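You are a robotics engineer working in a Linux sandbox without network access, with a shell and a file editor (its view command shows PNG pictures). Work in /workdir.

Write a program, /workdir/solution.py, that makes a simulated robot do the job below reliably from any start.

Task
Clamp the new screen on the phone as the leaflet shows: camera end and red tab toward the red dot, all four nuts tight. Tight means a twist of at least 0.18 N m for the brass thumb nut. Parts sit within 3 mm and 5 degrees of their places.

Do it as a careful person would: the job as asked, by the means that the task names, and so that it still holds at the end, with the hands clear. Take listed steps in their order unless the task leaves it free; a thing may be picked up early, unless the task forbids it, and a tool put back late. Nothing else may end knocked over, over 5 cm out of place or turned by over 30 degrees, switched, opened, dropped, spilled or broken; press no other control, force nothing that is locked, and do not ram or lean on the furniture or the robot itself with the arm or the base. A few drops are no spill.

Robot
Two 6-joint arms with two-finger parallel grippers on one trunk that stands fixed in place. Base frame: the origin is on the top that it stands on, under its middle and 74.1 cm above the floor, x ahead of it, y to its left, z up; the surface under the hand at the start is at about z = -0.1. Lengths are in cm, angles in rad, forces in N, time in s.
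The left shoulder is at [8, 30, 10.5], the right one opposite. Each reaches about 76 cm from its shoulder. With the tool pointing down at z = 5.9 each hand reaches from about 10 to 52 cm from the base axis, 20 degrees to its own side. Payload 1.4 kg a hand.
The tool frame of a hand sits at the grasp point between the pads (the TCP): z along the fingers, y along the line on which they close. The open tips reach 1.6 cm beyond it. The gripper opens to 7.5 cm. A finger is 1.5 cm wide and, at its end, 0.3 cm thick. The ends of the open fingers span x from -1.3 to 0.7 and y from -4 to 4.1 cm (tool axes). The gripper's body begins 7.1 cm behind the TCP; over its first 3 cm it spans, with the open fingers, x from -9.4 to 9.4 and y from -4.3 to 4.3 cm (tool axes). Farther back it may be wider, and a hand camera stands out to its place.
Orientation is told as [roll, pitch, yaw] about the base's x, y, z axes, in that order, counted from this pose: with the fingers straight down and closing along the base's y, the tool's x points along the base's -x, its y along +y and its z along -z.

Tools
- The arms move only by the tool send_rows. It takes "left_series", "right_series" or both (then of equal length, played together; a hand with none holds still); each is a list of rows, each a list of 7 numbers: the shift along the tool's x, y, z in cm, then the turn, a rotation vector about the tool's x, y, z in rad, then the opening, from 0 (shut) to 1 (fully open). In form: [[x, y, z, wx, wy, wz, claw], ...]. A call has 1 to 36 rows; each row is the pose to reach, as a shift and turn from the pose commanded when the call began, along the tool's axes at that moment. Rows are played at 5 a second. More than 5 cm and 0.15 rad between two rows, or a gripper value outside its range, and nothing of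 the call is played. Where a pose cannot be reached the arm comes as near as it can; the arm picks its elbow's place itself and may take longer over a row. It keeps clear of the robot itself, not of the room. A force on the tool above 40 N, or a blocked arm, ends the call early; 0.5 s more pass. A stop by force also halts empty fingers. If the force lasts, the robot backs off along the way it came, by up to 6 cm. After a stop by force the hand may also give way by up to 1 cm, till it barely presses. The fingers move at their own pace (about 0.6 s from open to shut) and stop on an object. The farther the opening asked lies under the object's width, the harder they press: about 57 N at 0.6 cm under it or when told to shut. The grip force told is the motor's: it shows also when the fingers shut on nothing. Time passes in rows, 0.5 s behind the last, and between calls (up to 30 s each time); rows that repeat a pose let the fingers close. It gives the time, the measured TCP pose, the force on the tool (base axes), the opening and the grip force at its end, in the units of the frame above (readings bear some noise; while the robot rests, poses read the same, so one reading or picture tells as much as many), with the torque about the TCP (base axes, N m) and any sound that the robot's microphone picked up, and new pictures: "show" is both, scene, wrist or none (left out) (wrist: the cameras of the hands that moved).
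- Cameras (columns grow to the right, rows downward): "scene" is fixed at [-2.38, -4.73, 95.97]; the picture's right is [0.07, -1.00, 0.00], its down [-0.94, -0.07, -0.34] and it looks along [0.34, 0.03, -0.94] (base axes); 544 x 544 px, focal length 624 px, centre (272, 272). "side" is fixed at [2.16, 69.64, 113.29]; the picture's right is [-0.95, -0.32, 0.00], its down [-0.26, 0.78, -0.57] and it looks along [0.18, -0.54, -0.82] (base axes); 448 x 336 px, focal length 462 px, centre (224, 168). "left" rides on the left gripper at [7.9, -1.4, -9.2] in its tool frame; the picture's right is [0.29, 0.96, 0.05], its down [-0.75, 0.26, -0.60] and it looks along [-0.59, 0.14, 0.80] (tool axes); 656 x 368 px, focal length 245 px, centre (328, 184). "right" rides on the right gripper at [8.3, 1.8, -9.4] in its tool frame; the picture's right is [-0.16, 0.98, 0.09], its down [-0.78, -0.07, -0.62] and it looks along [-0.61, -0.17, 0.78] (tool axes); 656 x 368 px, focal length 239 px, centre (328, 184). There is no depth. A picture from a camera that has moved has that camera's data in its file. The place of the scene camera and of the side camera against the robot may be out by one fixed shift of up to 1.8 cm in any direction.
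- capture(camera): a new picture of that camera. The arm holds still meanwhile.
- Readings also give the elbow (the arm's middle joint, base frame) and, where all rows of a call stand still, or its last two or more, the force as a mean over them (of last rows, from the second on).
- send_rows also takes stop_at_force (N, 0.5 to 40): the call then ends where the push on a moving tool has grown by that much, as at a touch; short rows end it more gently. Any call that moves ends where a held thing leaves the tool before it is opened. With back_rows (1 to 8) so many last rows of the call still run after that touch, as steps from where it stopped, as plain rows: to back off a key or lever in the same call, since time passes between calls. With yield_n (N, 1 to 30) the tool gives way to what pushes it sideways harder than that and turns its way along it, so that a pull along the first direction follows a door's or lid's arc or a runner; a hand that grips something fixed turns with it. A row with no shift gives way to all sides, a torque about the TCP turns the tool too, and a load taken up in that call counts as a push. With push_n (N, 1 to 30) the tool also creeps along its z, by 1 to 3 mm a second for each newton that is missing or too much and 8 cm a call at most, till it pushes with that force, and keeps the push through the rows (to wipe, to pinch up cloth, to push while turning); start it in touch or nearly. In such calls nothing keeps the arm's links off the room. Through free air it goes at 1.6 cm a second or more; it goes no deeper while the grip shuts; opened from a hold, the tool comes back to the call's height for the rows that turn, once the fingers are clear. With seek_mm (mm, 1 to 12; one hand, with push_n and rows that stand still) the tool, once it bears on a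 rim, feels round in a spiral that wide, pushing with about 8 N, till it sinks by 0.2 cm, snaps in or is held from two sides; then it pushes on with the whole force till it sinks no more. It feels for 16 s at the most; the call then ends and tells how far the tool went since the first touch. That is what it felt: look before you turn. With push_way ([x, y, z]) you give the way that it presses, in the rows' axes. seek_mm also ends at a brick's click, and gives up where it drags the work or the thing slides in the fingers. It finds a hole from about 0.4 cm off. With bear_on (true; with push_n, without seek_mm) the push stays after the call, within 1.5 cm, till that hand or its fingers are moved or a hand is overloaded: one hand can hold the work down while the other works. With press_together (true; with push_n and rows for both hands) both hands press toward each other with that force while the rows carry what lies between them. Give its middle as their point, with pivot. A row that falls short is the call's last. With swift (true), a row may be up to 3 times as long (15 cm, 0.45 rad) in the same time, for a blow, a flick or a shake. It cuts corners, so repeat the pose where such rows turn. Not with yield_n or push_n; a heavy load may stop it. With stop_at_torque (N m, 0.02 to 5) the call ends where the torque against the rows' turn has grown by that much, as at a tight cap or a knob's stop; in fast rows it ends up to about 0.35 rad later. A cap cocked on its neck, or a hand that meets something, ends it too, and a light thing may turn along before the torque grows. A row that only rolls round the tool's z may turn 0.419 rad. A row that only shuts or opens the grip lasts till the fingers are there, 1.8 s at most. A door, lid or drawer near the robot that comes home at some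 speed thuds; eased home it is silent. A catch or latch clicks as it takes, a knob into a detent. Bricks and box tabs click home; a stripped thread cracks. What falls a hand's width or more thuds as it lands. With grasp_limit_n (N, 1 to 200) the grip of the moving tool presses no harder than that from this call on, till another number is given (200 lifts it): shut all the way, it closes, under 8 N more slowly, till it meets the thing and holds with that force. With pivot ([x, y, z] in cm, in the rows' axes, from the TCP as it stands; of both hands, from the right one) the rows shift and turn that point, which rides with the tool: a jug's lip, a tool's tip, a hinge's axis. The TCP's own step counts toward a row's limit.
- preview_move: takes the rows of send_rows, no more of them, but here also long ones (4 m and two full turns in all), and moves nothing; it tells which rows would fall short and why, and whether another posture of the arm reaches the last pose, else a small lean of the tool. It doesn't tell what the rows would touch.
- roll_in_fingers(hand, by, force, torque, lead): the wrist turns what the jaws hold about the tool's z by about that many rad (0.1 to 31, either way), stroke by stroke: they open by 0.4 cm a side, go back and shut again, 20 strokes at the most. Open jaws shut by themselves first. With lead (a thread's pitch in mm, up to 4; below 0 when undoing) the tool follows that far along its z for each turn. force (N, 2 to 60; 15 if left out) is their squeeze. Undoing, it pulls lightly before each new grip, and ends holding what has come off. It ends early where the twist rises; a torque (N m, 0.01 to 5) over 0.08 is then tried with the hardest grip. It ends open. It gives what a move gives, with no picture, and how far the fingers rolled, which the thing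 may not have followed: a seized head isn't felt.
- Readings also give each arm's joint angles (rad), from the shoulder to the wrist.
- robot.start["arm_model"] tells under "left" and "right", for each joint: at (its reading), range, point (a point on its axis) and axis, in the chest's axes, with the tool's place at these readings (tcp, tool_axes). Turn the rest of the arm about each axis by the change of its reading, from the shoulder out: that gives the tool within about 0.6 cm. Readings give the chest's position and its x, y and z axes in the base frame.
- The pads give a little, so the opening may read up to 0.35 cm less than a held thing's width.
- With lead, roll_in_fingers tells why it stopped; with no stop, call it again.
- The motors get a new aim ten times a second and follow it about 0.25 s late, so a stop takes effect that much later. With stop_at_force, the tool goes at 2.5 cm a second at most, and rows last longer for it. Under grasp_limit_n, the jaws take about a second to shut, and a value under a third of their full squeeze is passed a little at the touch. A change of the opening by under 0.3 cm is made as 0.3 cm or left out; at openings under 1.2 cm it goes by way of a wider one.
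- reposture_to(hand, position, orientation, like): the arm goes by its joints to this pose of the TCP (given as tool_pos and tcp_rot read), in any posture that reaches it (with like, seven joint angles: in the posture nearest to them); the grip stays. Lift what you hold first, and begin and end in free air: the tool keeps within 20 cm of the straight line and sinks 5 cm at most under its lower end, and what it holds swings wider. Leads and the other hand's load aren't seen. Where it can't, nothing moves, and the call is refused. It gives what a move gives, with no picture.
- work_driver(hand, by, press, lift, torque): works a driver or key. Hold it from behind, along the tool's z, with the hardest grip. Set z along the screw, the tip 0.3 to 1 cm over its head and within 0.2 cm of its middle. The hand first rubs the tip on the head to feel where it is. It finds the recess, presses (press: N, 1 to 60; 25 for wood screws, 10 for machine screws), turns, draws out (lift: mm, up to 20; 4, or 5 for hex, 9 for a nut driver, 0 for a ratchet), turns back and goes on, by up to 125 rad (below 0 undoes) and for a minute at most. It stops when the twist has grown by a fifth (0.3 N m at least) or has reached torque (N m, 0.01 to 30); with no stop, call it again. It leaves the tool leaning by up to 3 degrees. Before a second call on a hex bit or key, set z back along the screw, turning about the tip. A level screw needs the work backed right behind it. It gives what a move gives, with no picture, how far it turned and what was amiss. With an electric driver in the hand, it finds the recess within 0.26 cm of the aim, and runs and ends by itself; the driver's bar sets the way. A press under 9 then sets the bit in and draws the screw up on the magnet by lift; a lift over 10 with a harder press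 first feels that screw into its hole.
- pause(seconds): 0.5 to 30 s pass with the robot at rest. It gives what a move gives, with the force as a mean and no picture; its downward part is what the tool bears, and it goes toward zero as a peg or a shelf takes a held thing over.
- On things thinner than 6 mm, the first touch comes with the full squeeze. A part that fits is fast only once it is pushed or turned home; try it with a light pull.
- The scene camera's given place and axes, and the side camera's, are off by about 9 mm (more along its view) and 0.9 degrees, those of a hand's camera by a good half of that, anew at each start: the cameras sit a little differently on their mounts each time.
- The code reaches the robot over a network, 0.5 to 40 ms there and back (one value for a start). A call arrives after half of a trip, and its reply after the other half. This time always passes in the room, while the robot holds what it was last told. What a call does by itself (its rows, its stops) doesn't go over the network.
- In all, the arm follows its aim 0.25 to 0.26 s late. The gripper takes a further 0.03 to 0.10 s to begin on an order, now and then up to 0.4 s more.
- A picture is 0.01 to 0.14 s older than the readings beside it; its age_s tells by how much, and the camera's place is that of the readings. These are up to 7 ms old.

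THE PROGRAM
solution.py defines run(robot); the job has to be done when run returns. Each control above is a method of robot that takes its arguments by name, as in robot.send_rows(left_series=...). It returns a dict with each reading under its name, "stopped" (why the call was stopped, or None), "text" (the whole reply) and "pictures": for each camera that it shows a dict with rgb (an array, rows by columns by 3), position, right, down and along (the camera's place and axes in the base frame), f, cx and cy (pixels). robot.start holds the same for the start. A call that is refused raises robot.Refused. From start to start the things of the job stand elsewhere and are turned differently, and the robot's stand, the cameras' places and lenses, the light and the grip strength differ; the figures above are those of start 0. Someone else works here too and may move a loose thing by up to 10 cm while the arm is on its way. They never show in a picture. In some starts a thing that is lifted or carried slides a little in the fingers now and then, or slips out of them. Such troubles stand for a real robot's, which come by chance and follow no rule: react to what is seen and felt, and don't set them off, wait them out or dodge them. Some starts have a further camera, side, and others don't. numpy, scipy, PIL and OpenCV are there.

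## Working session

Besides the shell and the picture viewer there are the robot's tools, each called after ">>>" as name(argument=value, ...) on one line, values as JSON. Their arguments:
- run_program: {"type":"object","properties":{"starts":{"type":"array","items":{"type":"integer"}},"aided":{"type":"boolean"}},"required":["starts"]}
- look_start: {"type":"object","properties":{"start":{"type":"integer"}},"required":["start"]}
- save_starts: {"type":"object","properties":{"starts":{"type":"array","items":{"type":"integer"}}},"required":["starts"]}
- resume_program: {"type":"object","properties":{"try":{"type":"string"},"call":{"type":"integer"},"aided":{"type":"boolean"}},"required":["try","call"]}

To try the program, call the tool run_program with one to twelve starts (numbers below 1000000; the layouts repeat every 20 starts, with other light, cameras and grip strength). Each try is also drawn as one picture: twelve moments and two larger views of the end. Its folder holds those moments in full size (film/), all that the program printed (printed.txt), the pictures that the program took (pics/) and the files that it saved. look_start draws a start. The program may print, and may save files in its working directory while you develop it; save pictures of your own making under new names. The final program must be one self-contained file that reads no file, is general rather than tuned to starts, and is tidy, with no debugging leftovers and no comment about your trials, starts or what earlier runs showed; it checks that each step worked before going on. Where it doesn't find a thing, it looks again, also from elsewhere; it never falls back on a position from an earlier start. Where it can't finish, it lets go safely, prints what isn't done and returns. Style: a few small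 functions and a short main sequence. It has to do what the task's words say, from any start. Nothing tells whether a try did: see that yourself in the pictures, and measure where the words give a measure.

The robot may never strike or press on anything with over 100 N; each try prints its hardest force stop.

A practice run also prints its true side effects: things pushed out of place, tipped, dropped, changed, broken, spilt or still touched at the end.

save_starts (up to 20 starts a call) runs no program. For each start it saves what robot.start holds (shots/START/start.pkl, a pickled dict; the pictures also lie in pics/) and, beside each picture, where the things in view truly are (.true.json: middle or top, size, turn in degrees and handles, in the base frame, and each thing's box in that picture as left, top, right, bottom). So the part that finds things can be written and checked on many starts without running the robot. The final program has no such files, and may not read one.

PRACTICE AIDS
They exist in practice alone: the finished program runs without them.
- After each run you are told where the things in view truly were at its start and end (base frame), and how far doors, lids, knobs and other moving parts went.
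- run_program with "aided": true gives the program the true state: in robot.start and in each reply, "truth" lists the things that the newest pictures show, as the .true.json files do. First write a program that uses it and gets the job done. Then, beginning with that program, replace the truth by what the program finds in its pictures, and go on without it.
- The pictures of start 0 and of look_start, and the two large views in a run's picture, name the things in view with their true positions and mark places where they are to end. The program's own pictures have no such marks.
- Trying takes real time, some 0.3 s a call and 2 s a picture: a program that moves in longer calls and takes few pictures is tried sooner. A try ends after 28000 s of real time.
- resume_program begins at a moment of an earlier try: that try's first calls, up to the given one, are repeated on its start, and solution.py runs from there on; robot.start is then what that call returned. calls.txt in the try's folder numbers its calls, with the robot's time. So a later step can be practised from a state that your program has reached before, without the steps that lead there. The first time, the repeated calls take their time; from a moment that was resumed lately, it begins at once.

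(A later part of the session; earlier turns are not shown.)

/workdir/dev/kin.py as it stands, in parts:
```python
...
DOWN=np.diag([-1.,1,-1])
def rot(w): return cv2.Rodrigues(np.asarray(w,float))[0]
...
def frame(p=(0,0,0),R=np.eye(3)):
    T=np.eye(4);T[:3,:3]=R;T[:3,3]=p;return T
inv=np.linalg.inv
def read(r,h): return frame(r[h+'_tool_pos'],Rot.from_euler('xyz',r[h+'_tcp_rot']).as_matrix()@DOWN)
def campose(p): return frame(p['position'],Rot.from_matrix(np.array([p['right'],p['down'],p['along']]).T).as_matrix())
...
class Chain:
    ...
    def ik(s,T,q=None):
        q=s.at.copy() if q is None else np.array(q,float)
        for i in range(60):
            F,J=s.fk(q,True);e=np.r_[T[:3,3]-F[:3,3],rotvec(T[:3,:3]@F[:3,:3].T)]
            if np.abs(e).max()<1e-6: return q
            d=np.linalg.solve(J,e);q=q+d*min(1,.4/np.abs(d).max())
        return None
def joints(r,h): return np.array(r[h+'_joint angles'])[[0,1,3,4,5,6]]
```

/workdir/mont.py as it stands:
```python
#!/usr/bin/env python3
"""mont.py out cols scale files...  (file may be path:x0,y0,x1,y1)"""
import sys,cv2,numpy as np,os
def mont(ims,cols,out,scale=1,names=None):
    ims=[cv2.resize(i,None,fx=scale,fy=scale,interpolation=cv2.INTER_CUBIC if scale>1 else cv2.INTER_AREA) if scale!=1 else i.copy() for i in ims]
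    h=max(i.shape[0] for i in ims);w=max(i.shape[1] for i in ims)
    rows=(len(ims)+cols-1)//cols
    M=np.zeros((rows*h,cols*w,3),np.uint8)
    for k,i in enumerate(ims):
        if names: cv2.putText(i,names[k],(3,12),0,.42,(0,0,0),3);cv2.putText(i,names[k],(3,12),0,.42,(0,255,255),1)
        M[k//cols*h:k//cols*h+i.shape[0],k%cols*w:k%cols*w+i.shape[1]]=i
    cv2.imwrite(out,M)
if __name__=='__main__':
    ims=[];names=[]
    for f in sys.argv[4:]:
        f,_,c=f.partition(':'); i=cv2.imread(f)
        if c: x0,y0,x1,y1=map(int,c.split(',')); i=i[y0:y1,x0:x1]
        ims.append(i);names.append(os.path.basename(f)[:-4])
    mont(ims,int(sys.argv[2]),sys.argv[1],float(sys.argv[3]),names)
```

View /workdir/v/a.png

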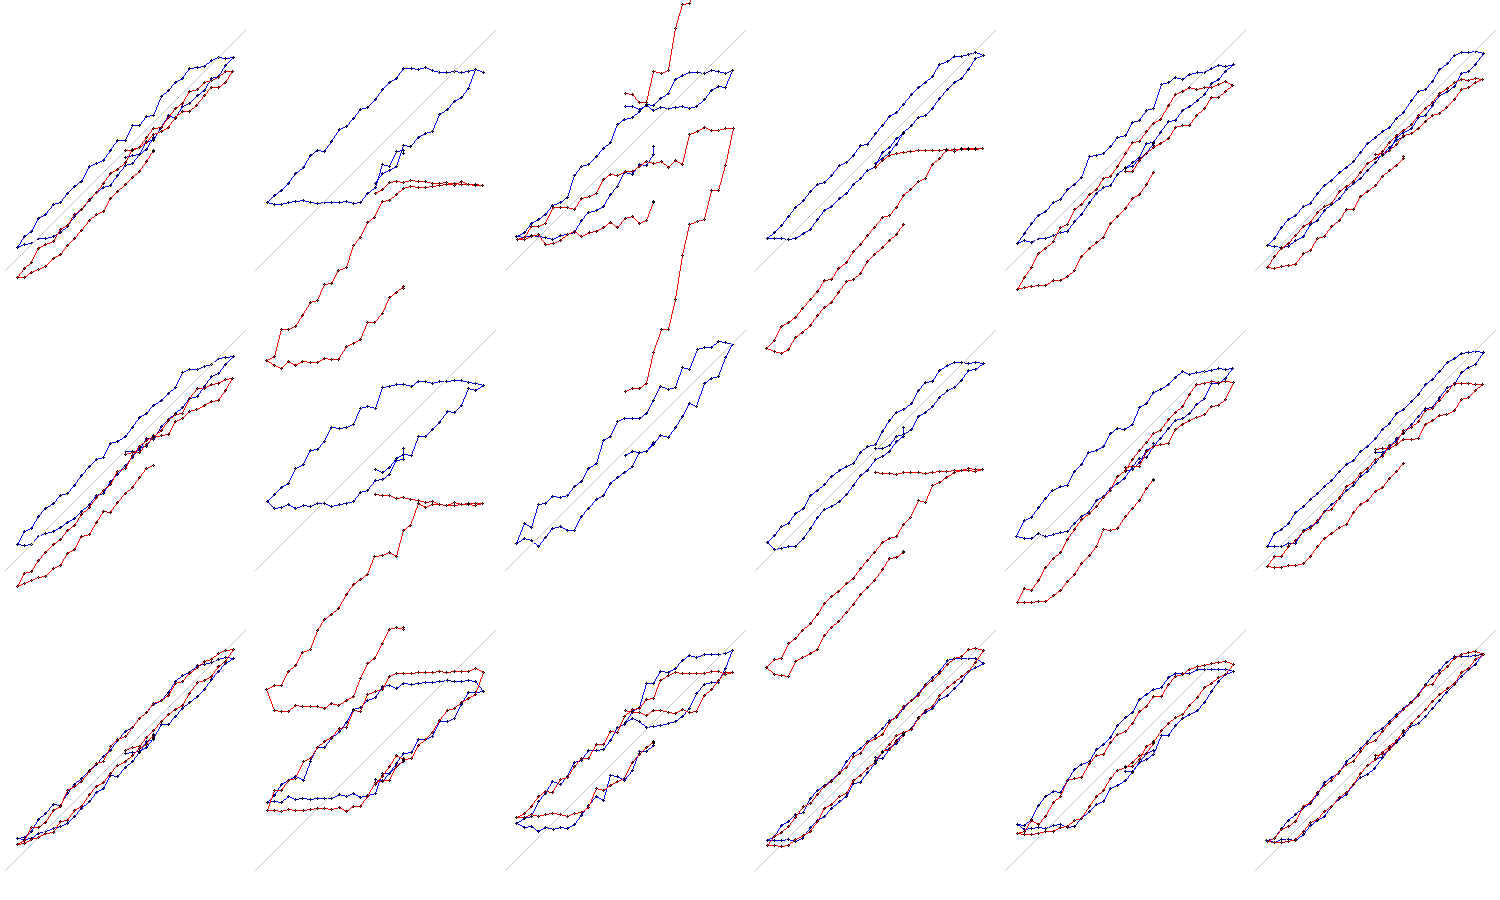

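```bash
cd /workdir/dev; cat > t3.py <<'EOF'
from kin import *
import pickle,sys
np.set_printoptions(precision=2,suppress=True,linewidth=170)
for s in (5,6,14):
  st,log=pickle.load(open(f'../runs/006_start{s}/log.pkl','rb'))
  base=set(log[0][3].keys());n=0
  for i,(t,h,T,r) in enumerate(log):
    ex=[k for k in r if k not in base and 'joints allow' not in k]
    if ex:
        n+=1
        if n<3: print(s,i,t,h,[(k,r[k]) for k in ex],joints(r,h))
  print(n)
c=Chain(st,'right')
print(c.rng.T)
for pitch in (0,-10,-20):
 for z in (0,3,6,9,12,15):
  out=[]
  for yaw in (0,60,100):
    ok=[]
    for r in range(0,70):
        q=c.ik(frame([6+r,-30,z],Rot.from_euler('zy',[yaw,pitch],degrees=True).as_matrix()@DOWN))
        if q is not None and (q>c.rng[:,0]).all() and (q<c.rng[:,1]).all(): ok.append(r)
    out.append((ok[0],ok[-1]) if ok else None)
  print(pitch,z,out)
EOF
python3 t3.py
```

```text
5 97 view left [('left hand out of reach, approached as far as the arm can', 'row 4 (row 4: joint 4 at its end (1 is at the shoulder); short by 0.7 cm and 0.052 rad)')] [0.98 0.44 1.23 1.51 1.6  0.48]
5 209 pre right [('right hand out of reach, approached as far as the arm can', 'row 2 (row 2: joint 4 at its end (1 is at the shoulder); short by 0.3 cm and 0.017 rad)')] [ 1.06  0.61  1.04  1.52  1.58 -0.06]
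3
6 97 view left [('left hand out of reach, approached as far as the arm can', 'row 3 (row 3: joint 4 at its end (1 is at the shoulder); short by 1.7 cm and 0.14 rad)')] [0.89 0.54 1.08 1.52 1.6  0.24]
6 115  left [('left hand out of reach, approached as far as the arm can', 'row 5 (row 5: joint 4 at its end (1 is at the shoulder); short by 2.2 cm and 0.07 rad)')] [ 0.11  0.77  0.81  1.5   1.54 -0.24]
3
14 97 view left [('left hand out of reach, approached as far as the arm can', 'row 3 (row 3: joint 4 at its end (1 is at the shoulder); short by 1.6 cm and 0.122 rad)')] [1.08 0.52 1.11 1.52 1.6  0.24]
14 115  left [('left hand out of reach, approached as far as the arm can', 'row 5 (row 5: joint 4 at its end (1 is at the shoulder); short by 2.8 cm and 0.105 rad)')] [ 0.15  0.78  0.8   1.52  1.54 -0.23]
3
[[-2.58 -1.54  0.03 -1.54  0.03 -2.06]
 [ 3.02  2.06  3.05  1.54  3.11  2.06]]
0 0 [(0, 47), (0, 49), (0, 52)]
0 3 [(0, 46), (0, 48), (0, 51)]
0 6 [(1, 44), (1, 46), (3, 49)]
0 9 [(3, 42), (4, 44), (7, 47)]
0 12 [(6, 39), (7, 41), (10, 44)]
0 15 [(11, 34), (12, 36), (15, 39)]
-10 0 [(0, 51), (0, 53), (0, 56)]
-10 3 [(0, 50), (0, 52), (0, 55)]
-10 6 [(2, 49), (2, 51), (4, 54)]
-10 9 [(3, 47), (4, 50), (7, 53)]
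-10 12 [(5, 45), (7, 48), (9, 51)]
-10 15 [(8, 42), (9, 45), (12, 48)]
-20 0 [(2, 55), (0, 58), (0, 61)]
-20 3 [(2, 54), (2, 57), (0, 60)]
-20 6 [(2, 53), (5, 56), (6, 59)]
-20 9 [(3, 52), (6, 54), (8, 57)]
-20 12 [(5, 50), (7, 53), (9, 56)]
-20 15 [(7, 49), (9, 51), (11, 54)]
```

```bash
cd /workdir/dev; cat > t4.py <<'EOF'
from kin import *
import pickle,json
from scipy.optimize import least_squares
np.set_printoptions(precision=2,suppress=True,linewidth=170)
B=frame([24.8,5.1,-.1],rot([0,0,np.radians(-131)]));s=17.6/19
# model: x toward -dot
def pts(p):
    bl,bw,bz,dx,sx,sy,t=p
    d={'dot':(-dx,0,t)}
    for a in(-1,1):
        for b in(-1,1):
            k=('-' if a<0 else '+')+('-' if b<0 else '+')
            d['c'+k]=(a*9.5,b*6,t);d['b'+k]=(a*bl,b*bw,bz);d['t'+k]=(a*sx,b*sy,5.75);d['f'+k]=(a*sx,b*sy,t)
    return d
V=[('004_left',(190,0),0,{'c--':(881,331),'c++':(57,482),'b+-':(229,257),'b--':(666,424),'b-+':(597,553),'b++':(197,419),'dot':(708,514),'t+-':(228,188),'t--':(727,383),'t++':(163,578),'t-+':(538,694),'f+-':(285,153),'f--':(688,317),'f++':(214,494),'f-+':(534,601)}),
('021_right',(200,0),928,{'c++':(1090,80),'b++':(1309,246),'b+-':(1512,209),'b--':(1536,638),'b-+':(1387,652),'dot':(1467,694),'t++':(1168,359),'t+-':(1691,273),'t-+':(1287,731),'f++':(1212,298),'f+-':(1632,219),'f-+':(1303,631)})]
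C=[json.load(open(f'../runs/003_start0/pics/{v[0]}.json')) for v in V]
def res(x):
    d=pts(list(x[:6])+[1.0]);o=[]
    for i,(n,off,sh,ob) in enumerate(V):
        e=x[7+6*i:13+6*i];T=inv(campose(C[i])@frame(e[:3],rot(e[3:])))@B
        for k,uv in ob.items():
            P=np.array(d[k]);
            if k[0]=='t':P[2]=x[6]
            P=T[:3,:3]@P*s+T[:3,3];o+=list(P[:2]/P[2]*C[i]['f']+[328,184]-((np.array(uv)-[sh,0])/3.2+off))
    return o
r=least_squares(res,[5,2,1.3,8,5,4.8,5.75]+[0]*12);print(r.x,np.std(r.fun))
EOF
python3 t4.py; cd ..; ls runs/006_start6/pics/*.png | wc -l;  ./mont.py v/a.png 4 .7 $(ls runs/006_start6/pics/*.png | sed -n '5~4p') $(ls runs/006_start5/pics/*.png | sed -n '6~5p')
```

```text
[ 5.8   2.17  1.46  8.33  5.05  4.65  5.22  0.34 -0.09  0.11  0.    0.01 -0.03 -1.16 -0.26  0.04  0.07 -0.02  0.02] 0.3784723313541833
40
```

View /workdir/v/a.png

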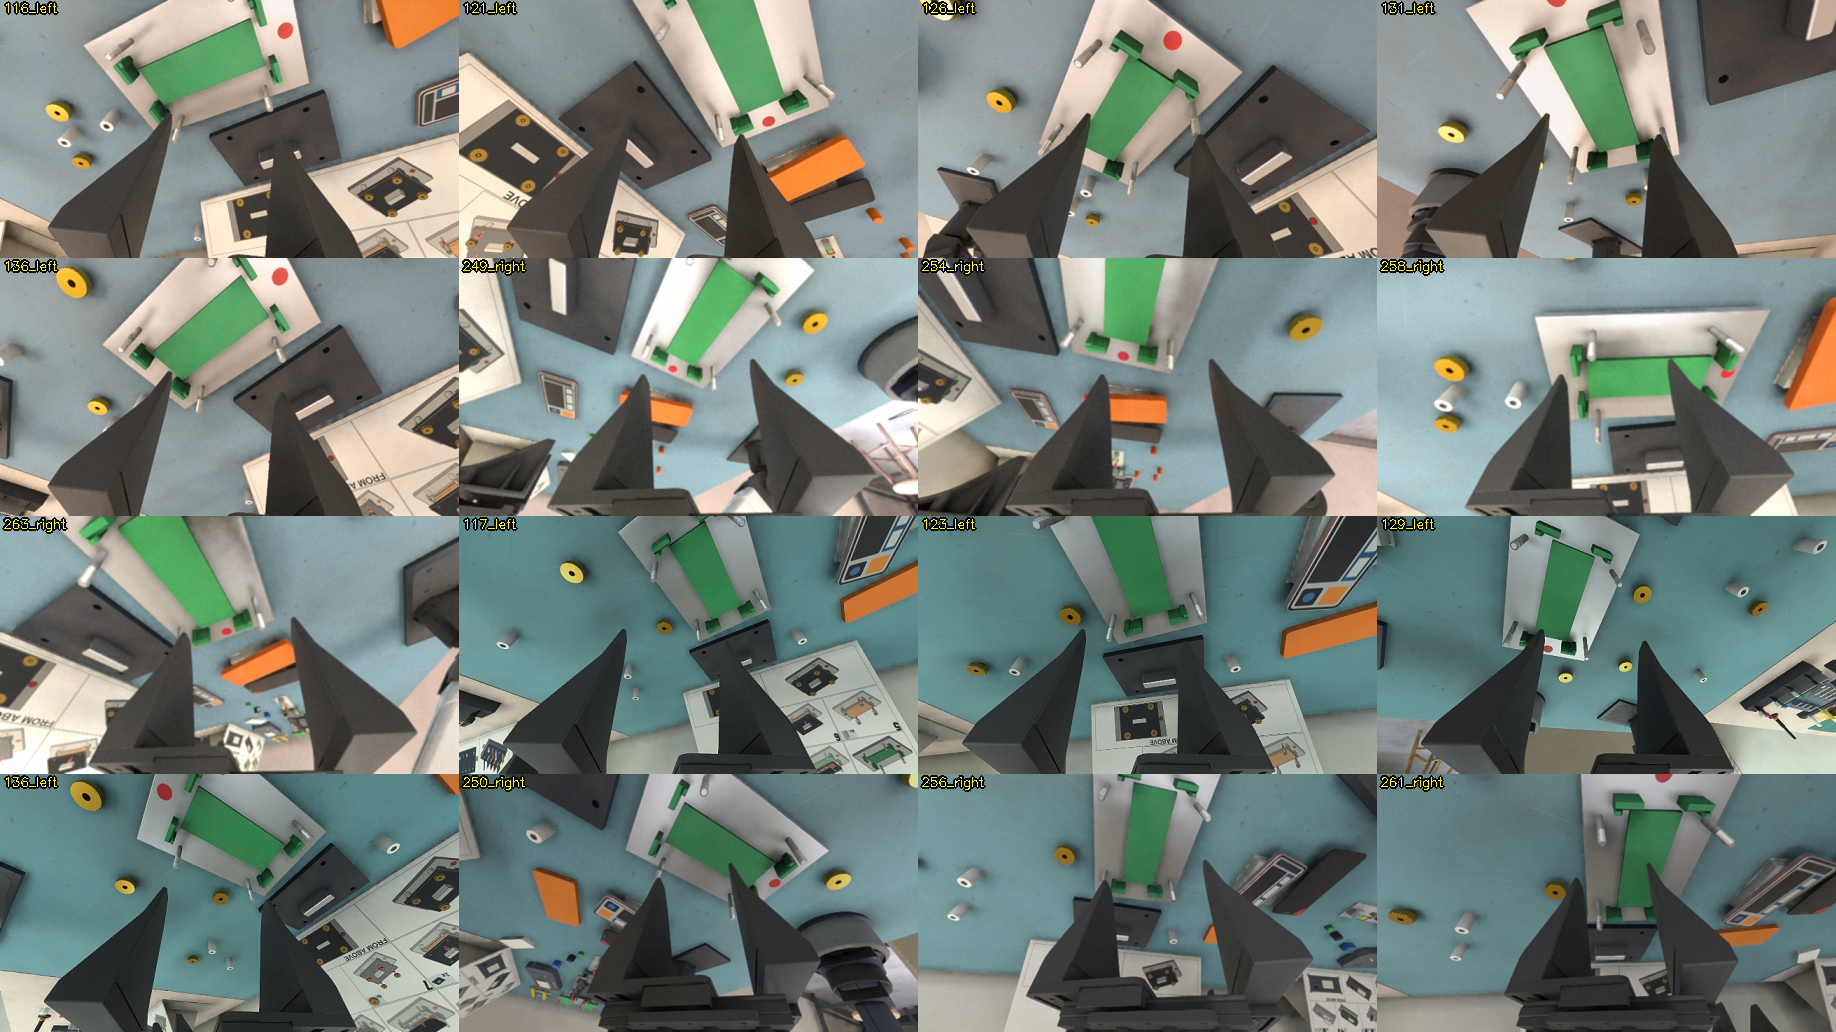

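```bash
cd /workdir; python3 -c "
import cv2,numpy as np,pickle
from mont import mont
st,log=pickle.load(open('runs/006_start14/log.pkl','rb'))
ims=[]
for h in('left','right'):
    I=np.array([r['pictures'][h]['rgb'] for t,hh,T,r in log if t=='view' and hh==h and r[h+'_gripper_width']>7.4]).astype(float)
    m=I.mean(0)[:,:,::-1];ims.append((np.clip(m/140,0,1)**.8*255).astype(np.uint8)[110:,20:640])
    print([r[h+'_gripper_width'] for t,hh,T,r in log if t=='view' and hh==h])
mont(ims,1,'v/a.png',3)
"
```

```text
[7.5, 7.5, 7.5, 5.3, 7.5, 3.01, 7.47, 1.52, 7.47, 0.0, 7.5, 7.5, 7.5, 5.3, 7.5, 2.94, 7.5, 1.49]
[7.5, 7.5, 7.5, 5.3, 7.5, 3.04, 7.47, 1.52, 7.5, 0.0, 7.5, 7.5, 7.5, 5.3, 7.5, 2.94, 7.5, 1.55]
```

View /workdir/v/a.png

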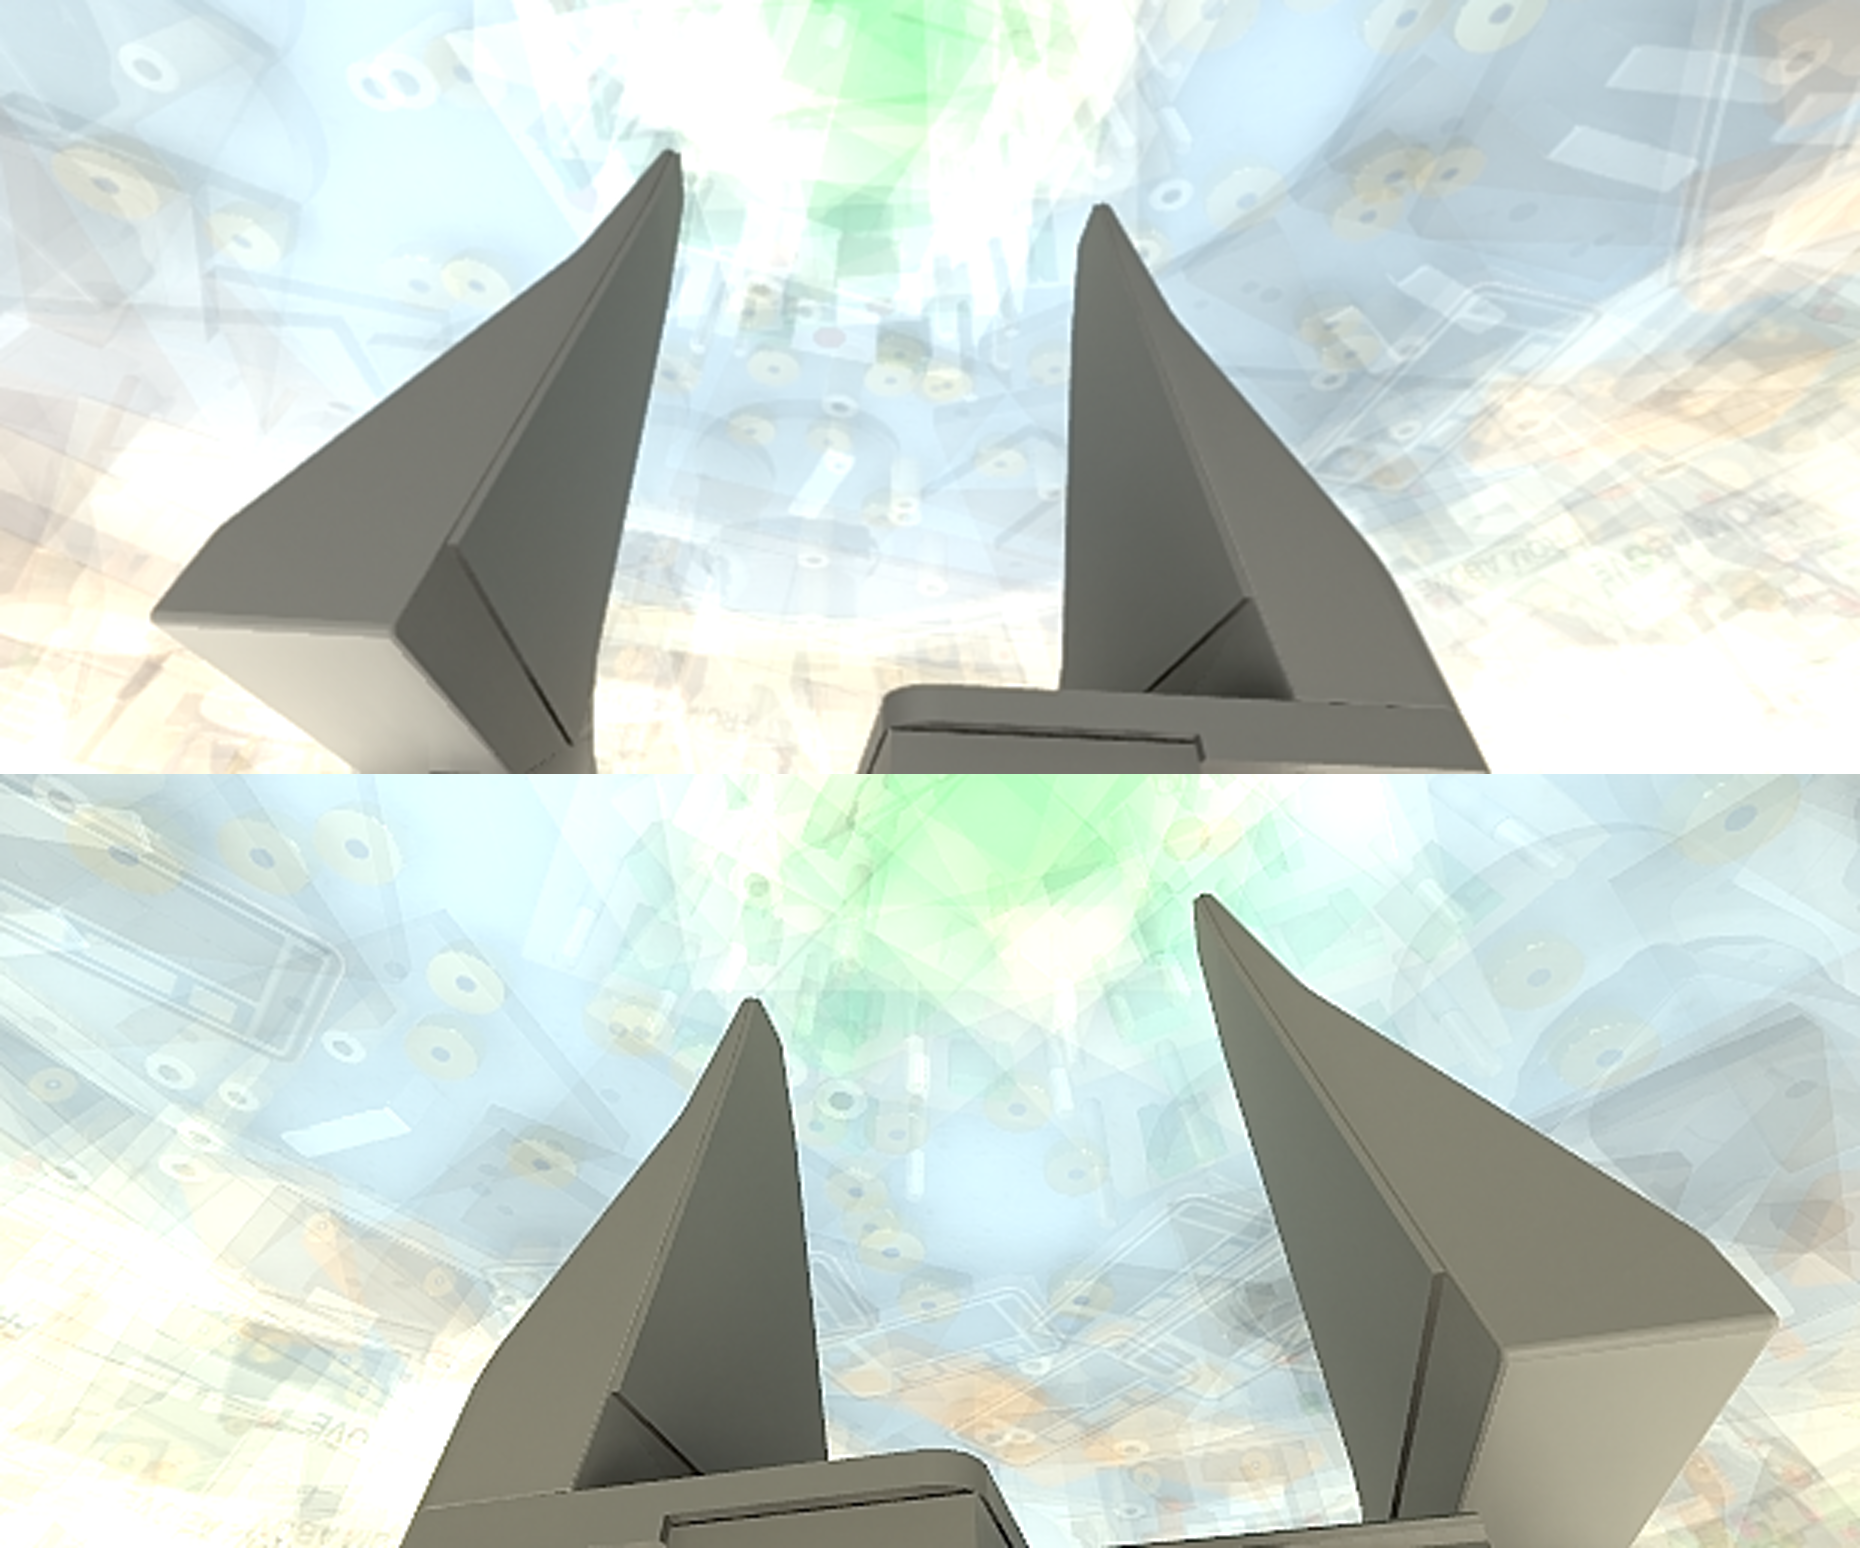

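```bash
cd /workdir/dev; cat > t5.py <<'EOF'
from kin import *
import pickle,json
from scipy.optimize import least_squares
np.set_printoptions(precision=2,suppress=True,linewidth=170)
st,log=pickle.load(open('../runs/006_start14/log.pkl','rb'))
X={h:inv(read(st,h))@campose(st['pictures'][h]) for h in('left','right')}
N=['ti','to','ok','sh','co','bk','pc','bc']
O=[('left',-1,0,dict(ti=(679,153),to=(668,148),ok=(578,255),sh=(220,528),co=(150,618),bk=(683,198),pc=(457,545),bc=(396,633))),
('left',1,0,dict(ti=(1096,205),to=(1107,204),ok=(1173,318),sh=(1389,572),bk=(1079,246),pc=(1246,598))),
('right',-1,774,dict(ti=(759,998),to=(746,998),ok=(686,1110),sh=(478,1378),bk=(782,1045),pc=(619,1392))),
('right',1,774,dict(ti=(1196,897),to=(1209,893),ok=(1307,988),sh=(1705,1236),co=(1779,1320),bk=(1197,945),pc=(1436,1273),bc=(1506,1353)))]
def res(x):
    o=[]
    for h,sg,sh,ob in O:
        e=x[:6] if h=='left' else x[6:12];T=inv(X[h]@frame(e[:3],rot(e[3:])))
        for k,uv in ob.items():
            P=x[12+3*N.index(k):][:3]+[0,3.75,0];P=P*[1,sg,1]
            P=T[:3,:3]@P+T[:3,3];o+=list(P[:2]/P[2]*st['pictures'][h]['f']+[328,184]-((np.array(uv)-[0,sh])/3+[20,110]))
    return np.r_[o,x[:12]/np.tile([.6]*3+[.01]*3,2)]
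r=least_squares(res,np.zeros(12+3*len(N)));print(r.x[:12],np.std(r.fun));print(dict(zip(N,r.x[12:].reshape(-1,3).round(2).tolist())))
EOF
python3 t5.py
```

```text
[-0.03 -0.07  0.35 -0.01  0.04  0.   -0.25  0.11 -0.32 -0.   -0.02 -0.01] 1.2940486186968139
{'ti': [1.26, -0.3, 0.57], 'to': [1.33, -0.13, 0.53], 'ok': [1.01, 0.5, -1.61], 'sh': [-0.14, 3.02, -4.81], 'co': [0.39, 2.64, -5.97], 'bk': [0.43, -0.36, 0.45], 'pc': [0.62, 0.36, -5.38], 'bc': [0.5, 0.6, -6.05]}
```

```bash
cd /workdir/dev; cat > vis0.py <<'EOF'
from kin import *
def apply(T,P): return np.asarray(P)@T[:3,:3].T+T[:3,3]
def twist(x): return frame(x[:3],rot(x[3:6]))
KINDS=['green','red','warm','pale','dark','any']
class Photo:
    def __init__(s,pic,pose=None):
        s.rgb=cv2.GaussianBlur(pic['rgb'].astype(np.float32),(0,0),.7);s.f=pic['f'];s.c=np.array([pic['cx'],pic['cy']])-.5
        s.pose=campose(pic) if pose is None else pose;s.k=0
    def pix(s,P):
        u=P[...,:2]/np.maximum(P[...,2:],.5)
        return u*(1+s.k*(u*u).sum(-1,keepdims=True))*s.f+s.c
    def sample(s,uv):
        return cv2.remap(s.rgb,uv.astype(np.float32),None,cv2.INTER_CUBIC,borderMode=cv2.BORDER_REPLICATE)
def feats(C):
    R,G,B=np.moveaxis(np.maximum(C,0),-1,0);S=R+G+B+30
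    return np.stack([(G-np.maximum(R,B))/S/.06,(R-np.maximum(G,B))/S/.1,(R-B)/S/.15,np.log(R+20)/.15,-np.log(S)/.25,0*S])
def find_edges(ph,uv,n,kind,reach,sig):
    t=np.arange(-reach-2.5,reach+2.6,.5)
    tg=n[:,::-1]*[1,-1]
    C=sum(ph.sample(uv[:,None]+t[None,:,None]*n[:,None]+k*tg[:,None]) for k in(-.7,.7))/2
    F=feats(C)[kind,np.arange(len(uv))]
    gate=np.where((kind==5)[:,None],1,np.clip(F[:,2:-8]-F[:,8:-2],0,1))
    g=np.linalg.norm(C[:,6:-4]-C[:,4:-6],axis=2);t=t[5:-5]
    peak=np.zeros(g.shape,bool);peak[:,1:-1]=(g[:,1:-1]>=g[:,:-2])&(g[:,1:-1]>g[:,2:])
    sc=peak*gate*g/(g+15)*(g>4)
    i=np.clip((sc*np.exp(-.5*(t/sig)**2)).argmax(1),1,len(t)-2);a=np.arange(len(uv))
    l,m,r=g[a,i-1],g[a,i],g[a,i+1]
    return t[i]+.25*np.clip((r-l)/np.maximum(2*m-l-r,1e-3),-1,1),np.where(sc[a,i]>.15,sc[a,i],0)
def normals(ph,P,D,I):
    uv=ph.pix(P);d=ph.pix(P+.01*D)-uv;n=d[:,::-1]*[1,-1];n/=np.linalg.norm(n,axis=1)[:,None]+1e-12
    return uv,n*np.where(((ph.pix(P+.01*I)-uv)*n).sum(1)>0,-1,1)[:,None]
EOF
cat > t6.py <<'EOF'
from vis0 import *
import pickle,json,sys
sys.path.append('..');from mont import mont
from scipy.optimize import least_squares
np.set_printoptions(precision=3,suppress=True,linewidth=170)
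cam=np.array([8,0,-9.2])
V={'ti': [1.26, -0.3, 0.57], 'to': [1.33, -0.13, 0.53], 'ok': [1.01, 0.5, -1.61], 'sh': [-0.14, 3.02, -4.81], 'co': [0.39, 2.64, -5.97], 'bk': [0.43, -0.36, 0.45]}
cams=[]
for s in(5,6,14):
    st,log=pickle.load(open(f'../runs/006_start{s}/log.pkl','rb'))
    for h in('left','right'):
        X=inv(read(st,h))@campose(st['pictures'][h]);G={}
        for t,hh,T,r in log:
            if t=='view' and hh==h: G.setdefault(round(r[h+'_gripper_width'],2),[]).append(r['pictures'][h])
        cams.append((s,h,X,[(w,Photo(dict(p[0],rgb=np.mean([q['rgb'] for q in p],0)))) for w,p in G.items() if w!=7.47]))
pickle.dump(cams,open('cams.pkl','wb'))
ims=[]
for s,h,X,L in cams[4:6]:
    for w,ph in sorted(L,key=lambda a:a[0]):
        if w in(0,5.3,2.94):
            ims.append((np.clip(ph.rgb[110:,150:500,::-1]/140,0,1)**.8*255).astype(np.uint8))
mont(ims,3,'../v/a.png',1.8)
EOF
python3 t6.py
```

```text
(no output)
```

View /workdir/v/a.png

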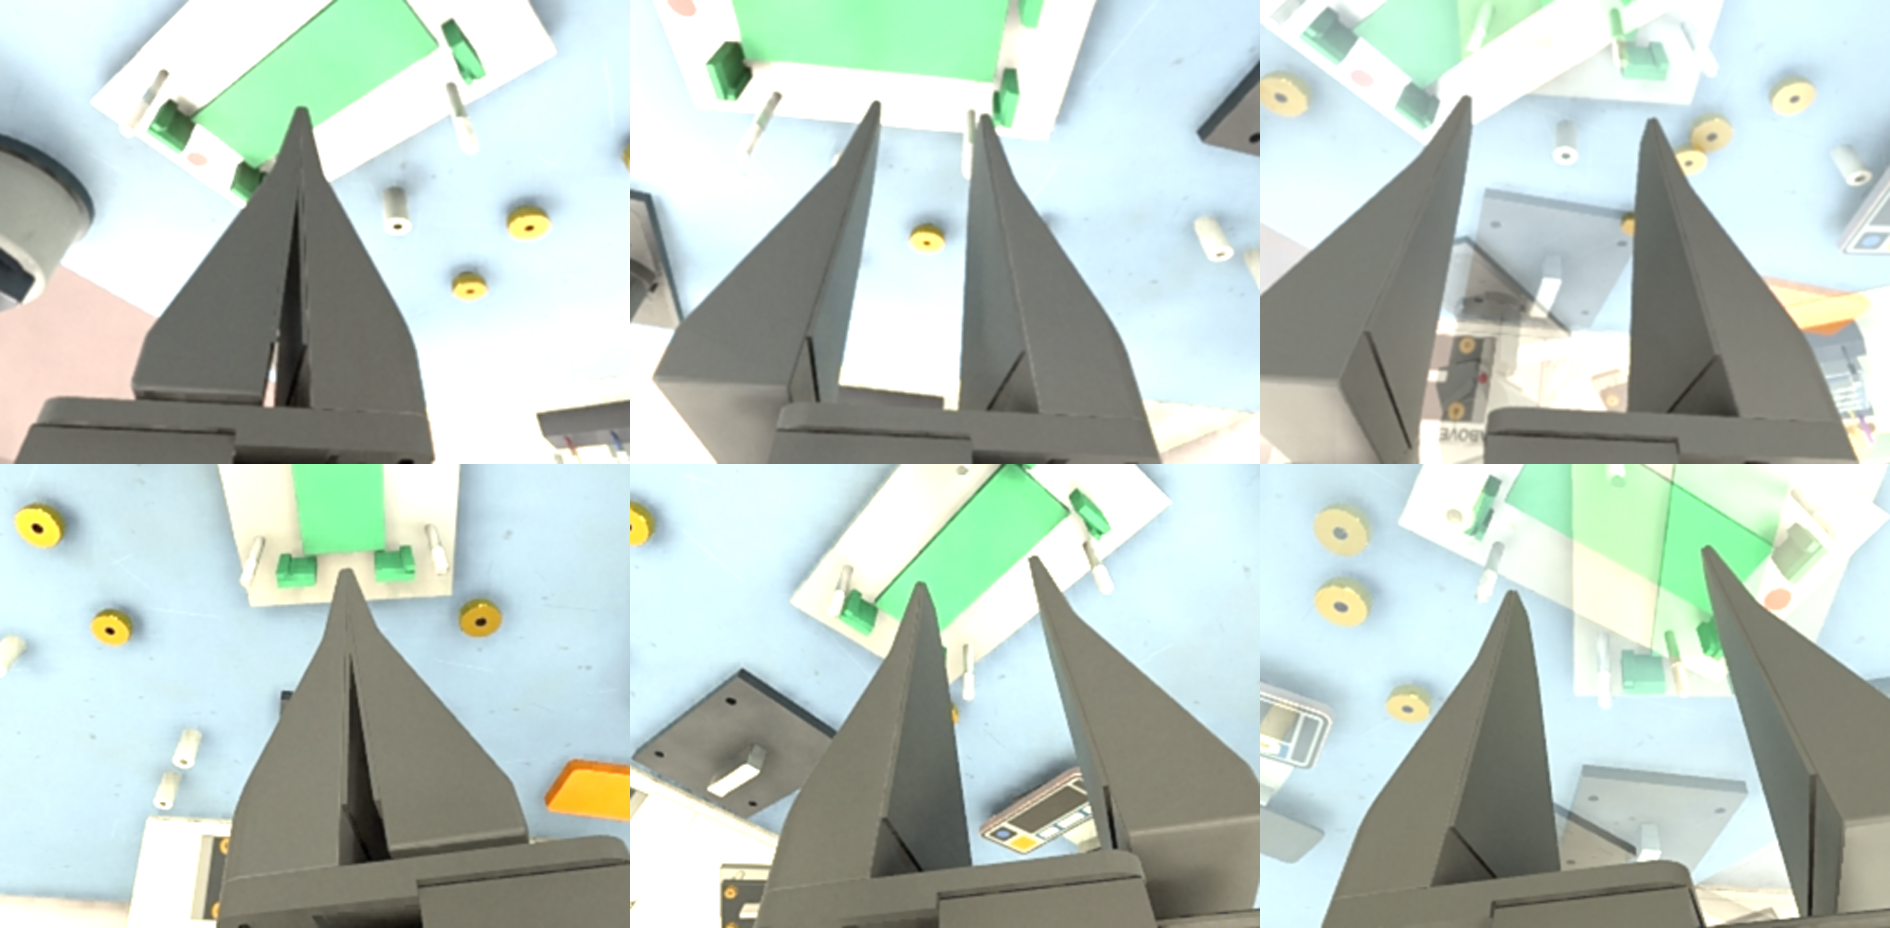

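```bash
cd /workdir/dev; cat > t7.py <<'EOF'
from vis0 import *
import pickle,json,sys
sys.path.append('..');from mont import mont
from scipy.optimize import least_squares
np.set_printoptions(precision=3,suppress=True,linewidth=170)
cams=pickle.load(open('cams.pkl','rb'))
V=np.array([[-3.5,.3,-5],[0.43,-.36,.45],[1.26,-.3,.57],[1.33,-.13,.53],[1.01,.5,-1.61],[-.14,3.02,-4.81]])
c0=np.array([8,-3.75,-9.2]);V=(V-c0)*1.087+c0
def samples(V,w):
    P=[];D=[];I=[]
    mid=np.array([-.3,.6,-2.5])
    for sg in(-1,1):
        for k,(n,a,b) in enumerate(((12,.35,.93),(4,.25,.75),(1,.5,.5),(10,.1,.85),(14,.08,.85))):
            if k<2 and w<5: continue
            for t in np.linspace(a,b,n):
                p=V[k]+t*(V[k+1]-V[k]);m=np.array([1,sg,1])
                P.append((p+[0,w/2,0])*m);D.append((V[k+1]-V[k])*m);I.append(np.array([[0,1,0],[0,1,0],[0,0,-1],[0,-1,0],[0,-1,0]][k])*m)
    return map(np.array,(P,D,I))
E=np.zeros((len(cams),6))
# tip-based initial
for c,(s,h,X,L) in enumerate(cams):
    ph=dict(L)[7.5] if 7.5 in dict(L) else max(L,key=lambda a:a[0])[1]
    P,D,I=samples(V,7.5);best=None
    rng=np.random.default_rng(0)
    G=np.log(ph.rgb.sum(2)+30)
    for it in range(4000):
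        e=rng.normal(size=6)*[.35,.35,.45,.006,.006,.006] if it<2500 else best[1]+rng.normal(size=6)*[.05,.05,.1,.003,.003,.003];T=inv(X@twist(e))
        uv,n=normals(ph,apply(T,P),D@T[:3,:3].T,I@T[:3,:3].T)
        g=lambda u:G[np.clip(u[:,1],0,367).astype(int),np.clip(u[:,0],0,655).astype(int)]
        sc=np.clip(g(uv+5*n)-g(uv-4*n),0,.5).mean()
        if best is None or sc>best[0]: best=(sc,e)
    E[c]=best[1]
for reach in(12,8,5,3,2,2):
    O=[]
    for c,(s,h,X,L) in enumerate(cams):
        T=inv(X@twist(E[c]))
        for w,ph in L:
            P,D,I=samples(V,w);uv,n=normals(ph,apply(T,P),D@T[:3,:3].T,I@T[:3,:3].T)
            t,sc=find_edges(ph,uv,n,np.full(len(P),4),reach,reach)
            O.append((c,w,ph,uv+t[:,None]*n,n,(sc>0)&(uv[:,1]<362)))
    def res(x):
        Vv=x[:18].reshape(6,3);o=[];S={}
        for c,w,ph,u,n,ok in O:
            if w not in S: S[w]=next(samples(Vv,w))
            o.append((((ph.pix(apply(inv(cams[c][2]@twist(x[18+6*c:])),S[w]))-u)*n).sum(1))[ok]/.4)
        return np.r_[np.concatenate(o),(x[18:].reshape(-1,6)/[.3,.3,.4,.006,.006,.006]).ravel(),(x[:18]-V.ravel())/.2]
    r=least_squares(res,np.r_[V.ravel(),E.ravel()],loss='soft_l1',max_nfev=12);V=r.x[:18].reshape(6,3);E=r.x[18:].reshape(-1,6)
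    print(reach,np.median(np.abs(r.fun))*.4)
print(V);print(E)
ims=[]
for c,w,ph,u,n,ok in O:
    if w>7.48 and c<2 and len(ims)==c:
        im=cv2.resize((np.clip(ph.rgb[:,:,::-1]/180,0,1)**.8*255).astype(np.uint8),None,fx=2,fy=2)
        for p in ph.pix(apply(inv(cams[c][2]@twist(E[c])),next(samples(V,w)))): cv2.circle(im,tuple((p*2+.5).round().astype(int).tolist()),1,(0,0,255),-1)
        ims.append(im[200:,200:1100])
mont(ims,2,'../v/a.png');pickle.dump((V,E),open('fing.pkl','wb'))
EOF
python3 t7.py
```

```text
12 1.0011152579306928
8 0.4298238854752554
5 0.18654943023242376
3 0.16942588158973704
2 0.10040723228993075
2 0.0947121341300551
[[-5.309  0.219 -4.033]
 [-0.527 -0.032  1.271]
 [ 0.803  0.04   1.48 ]
 [ 0.678  0.326  1.132]
 [ 0.691  0.76  -1.34 ]
 [ 0.687  2.476 -5.447]]
[[ 0.274 -0.314 -0.341  0.001  0.008  0.01 ]
 [ 0.05   0.098 -0.389 -0.001  0.001  0.004]
 [-0.467 -0.285 -0.364  0.005  0.001  0.01 ]
 [ 0.014  0.124  0.057  0.003  0.005  0.005]
 [ 0.325  0.008  0.154 -0.004  0.003  0.   ]
 [-0.473  0.123 -0.462 -0.005  0.003 -0.005]]
```

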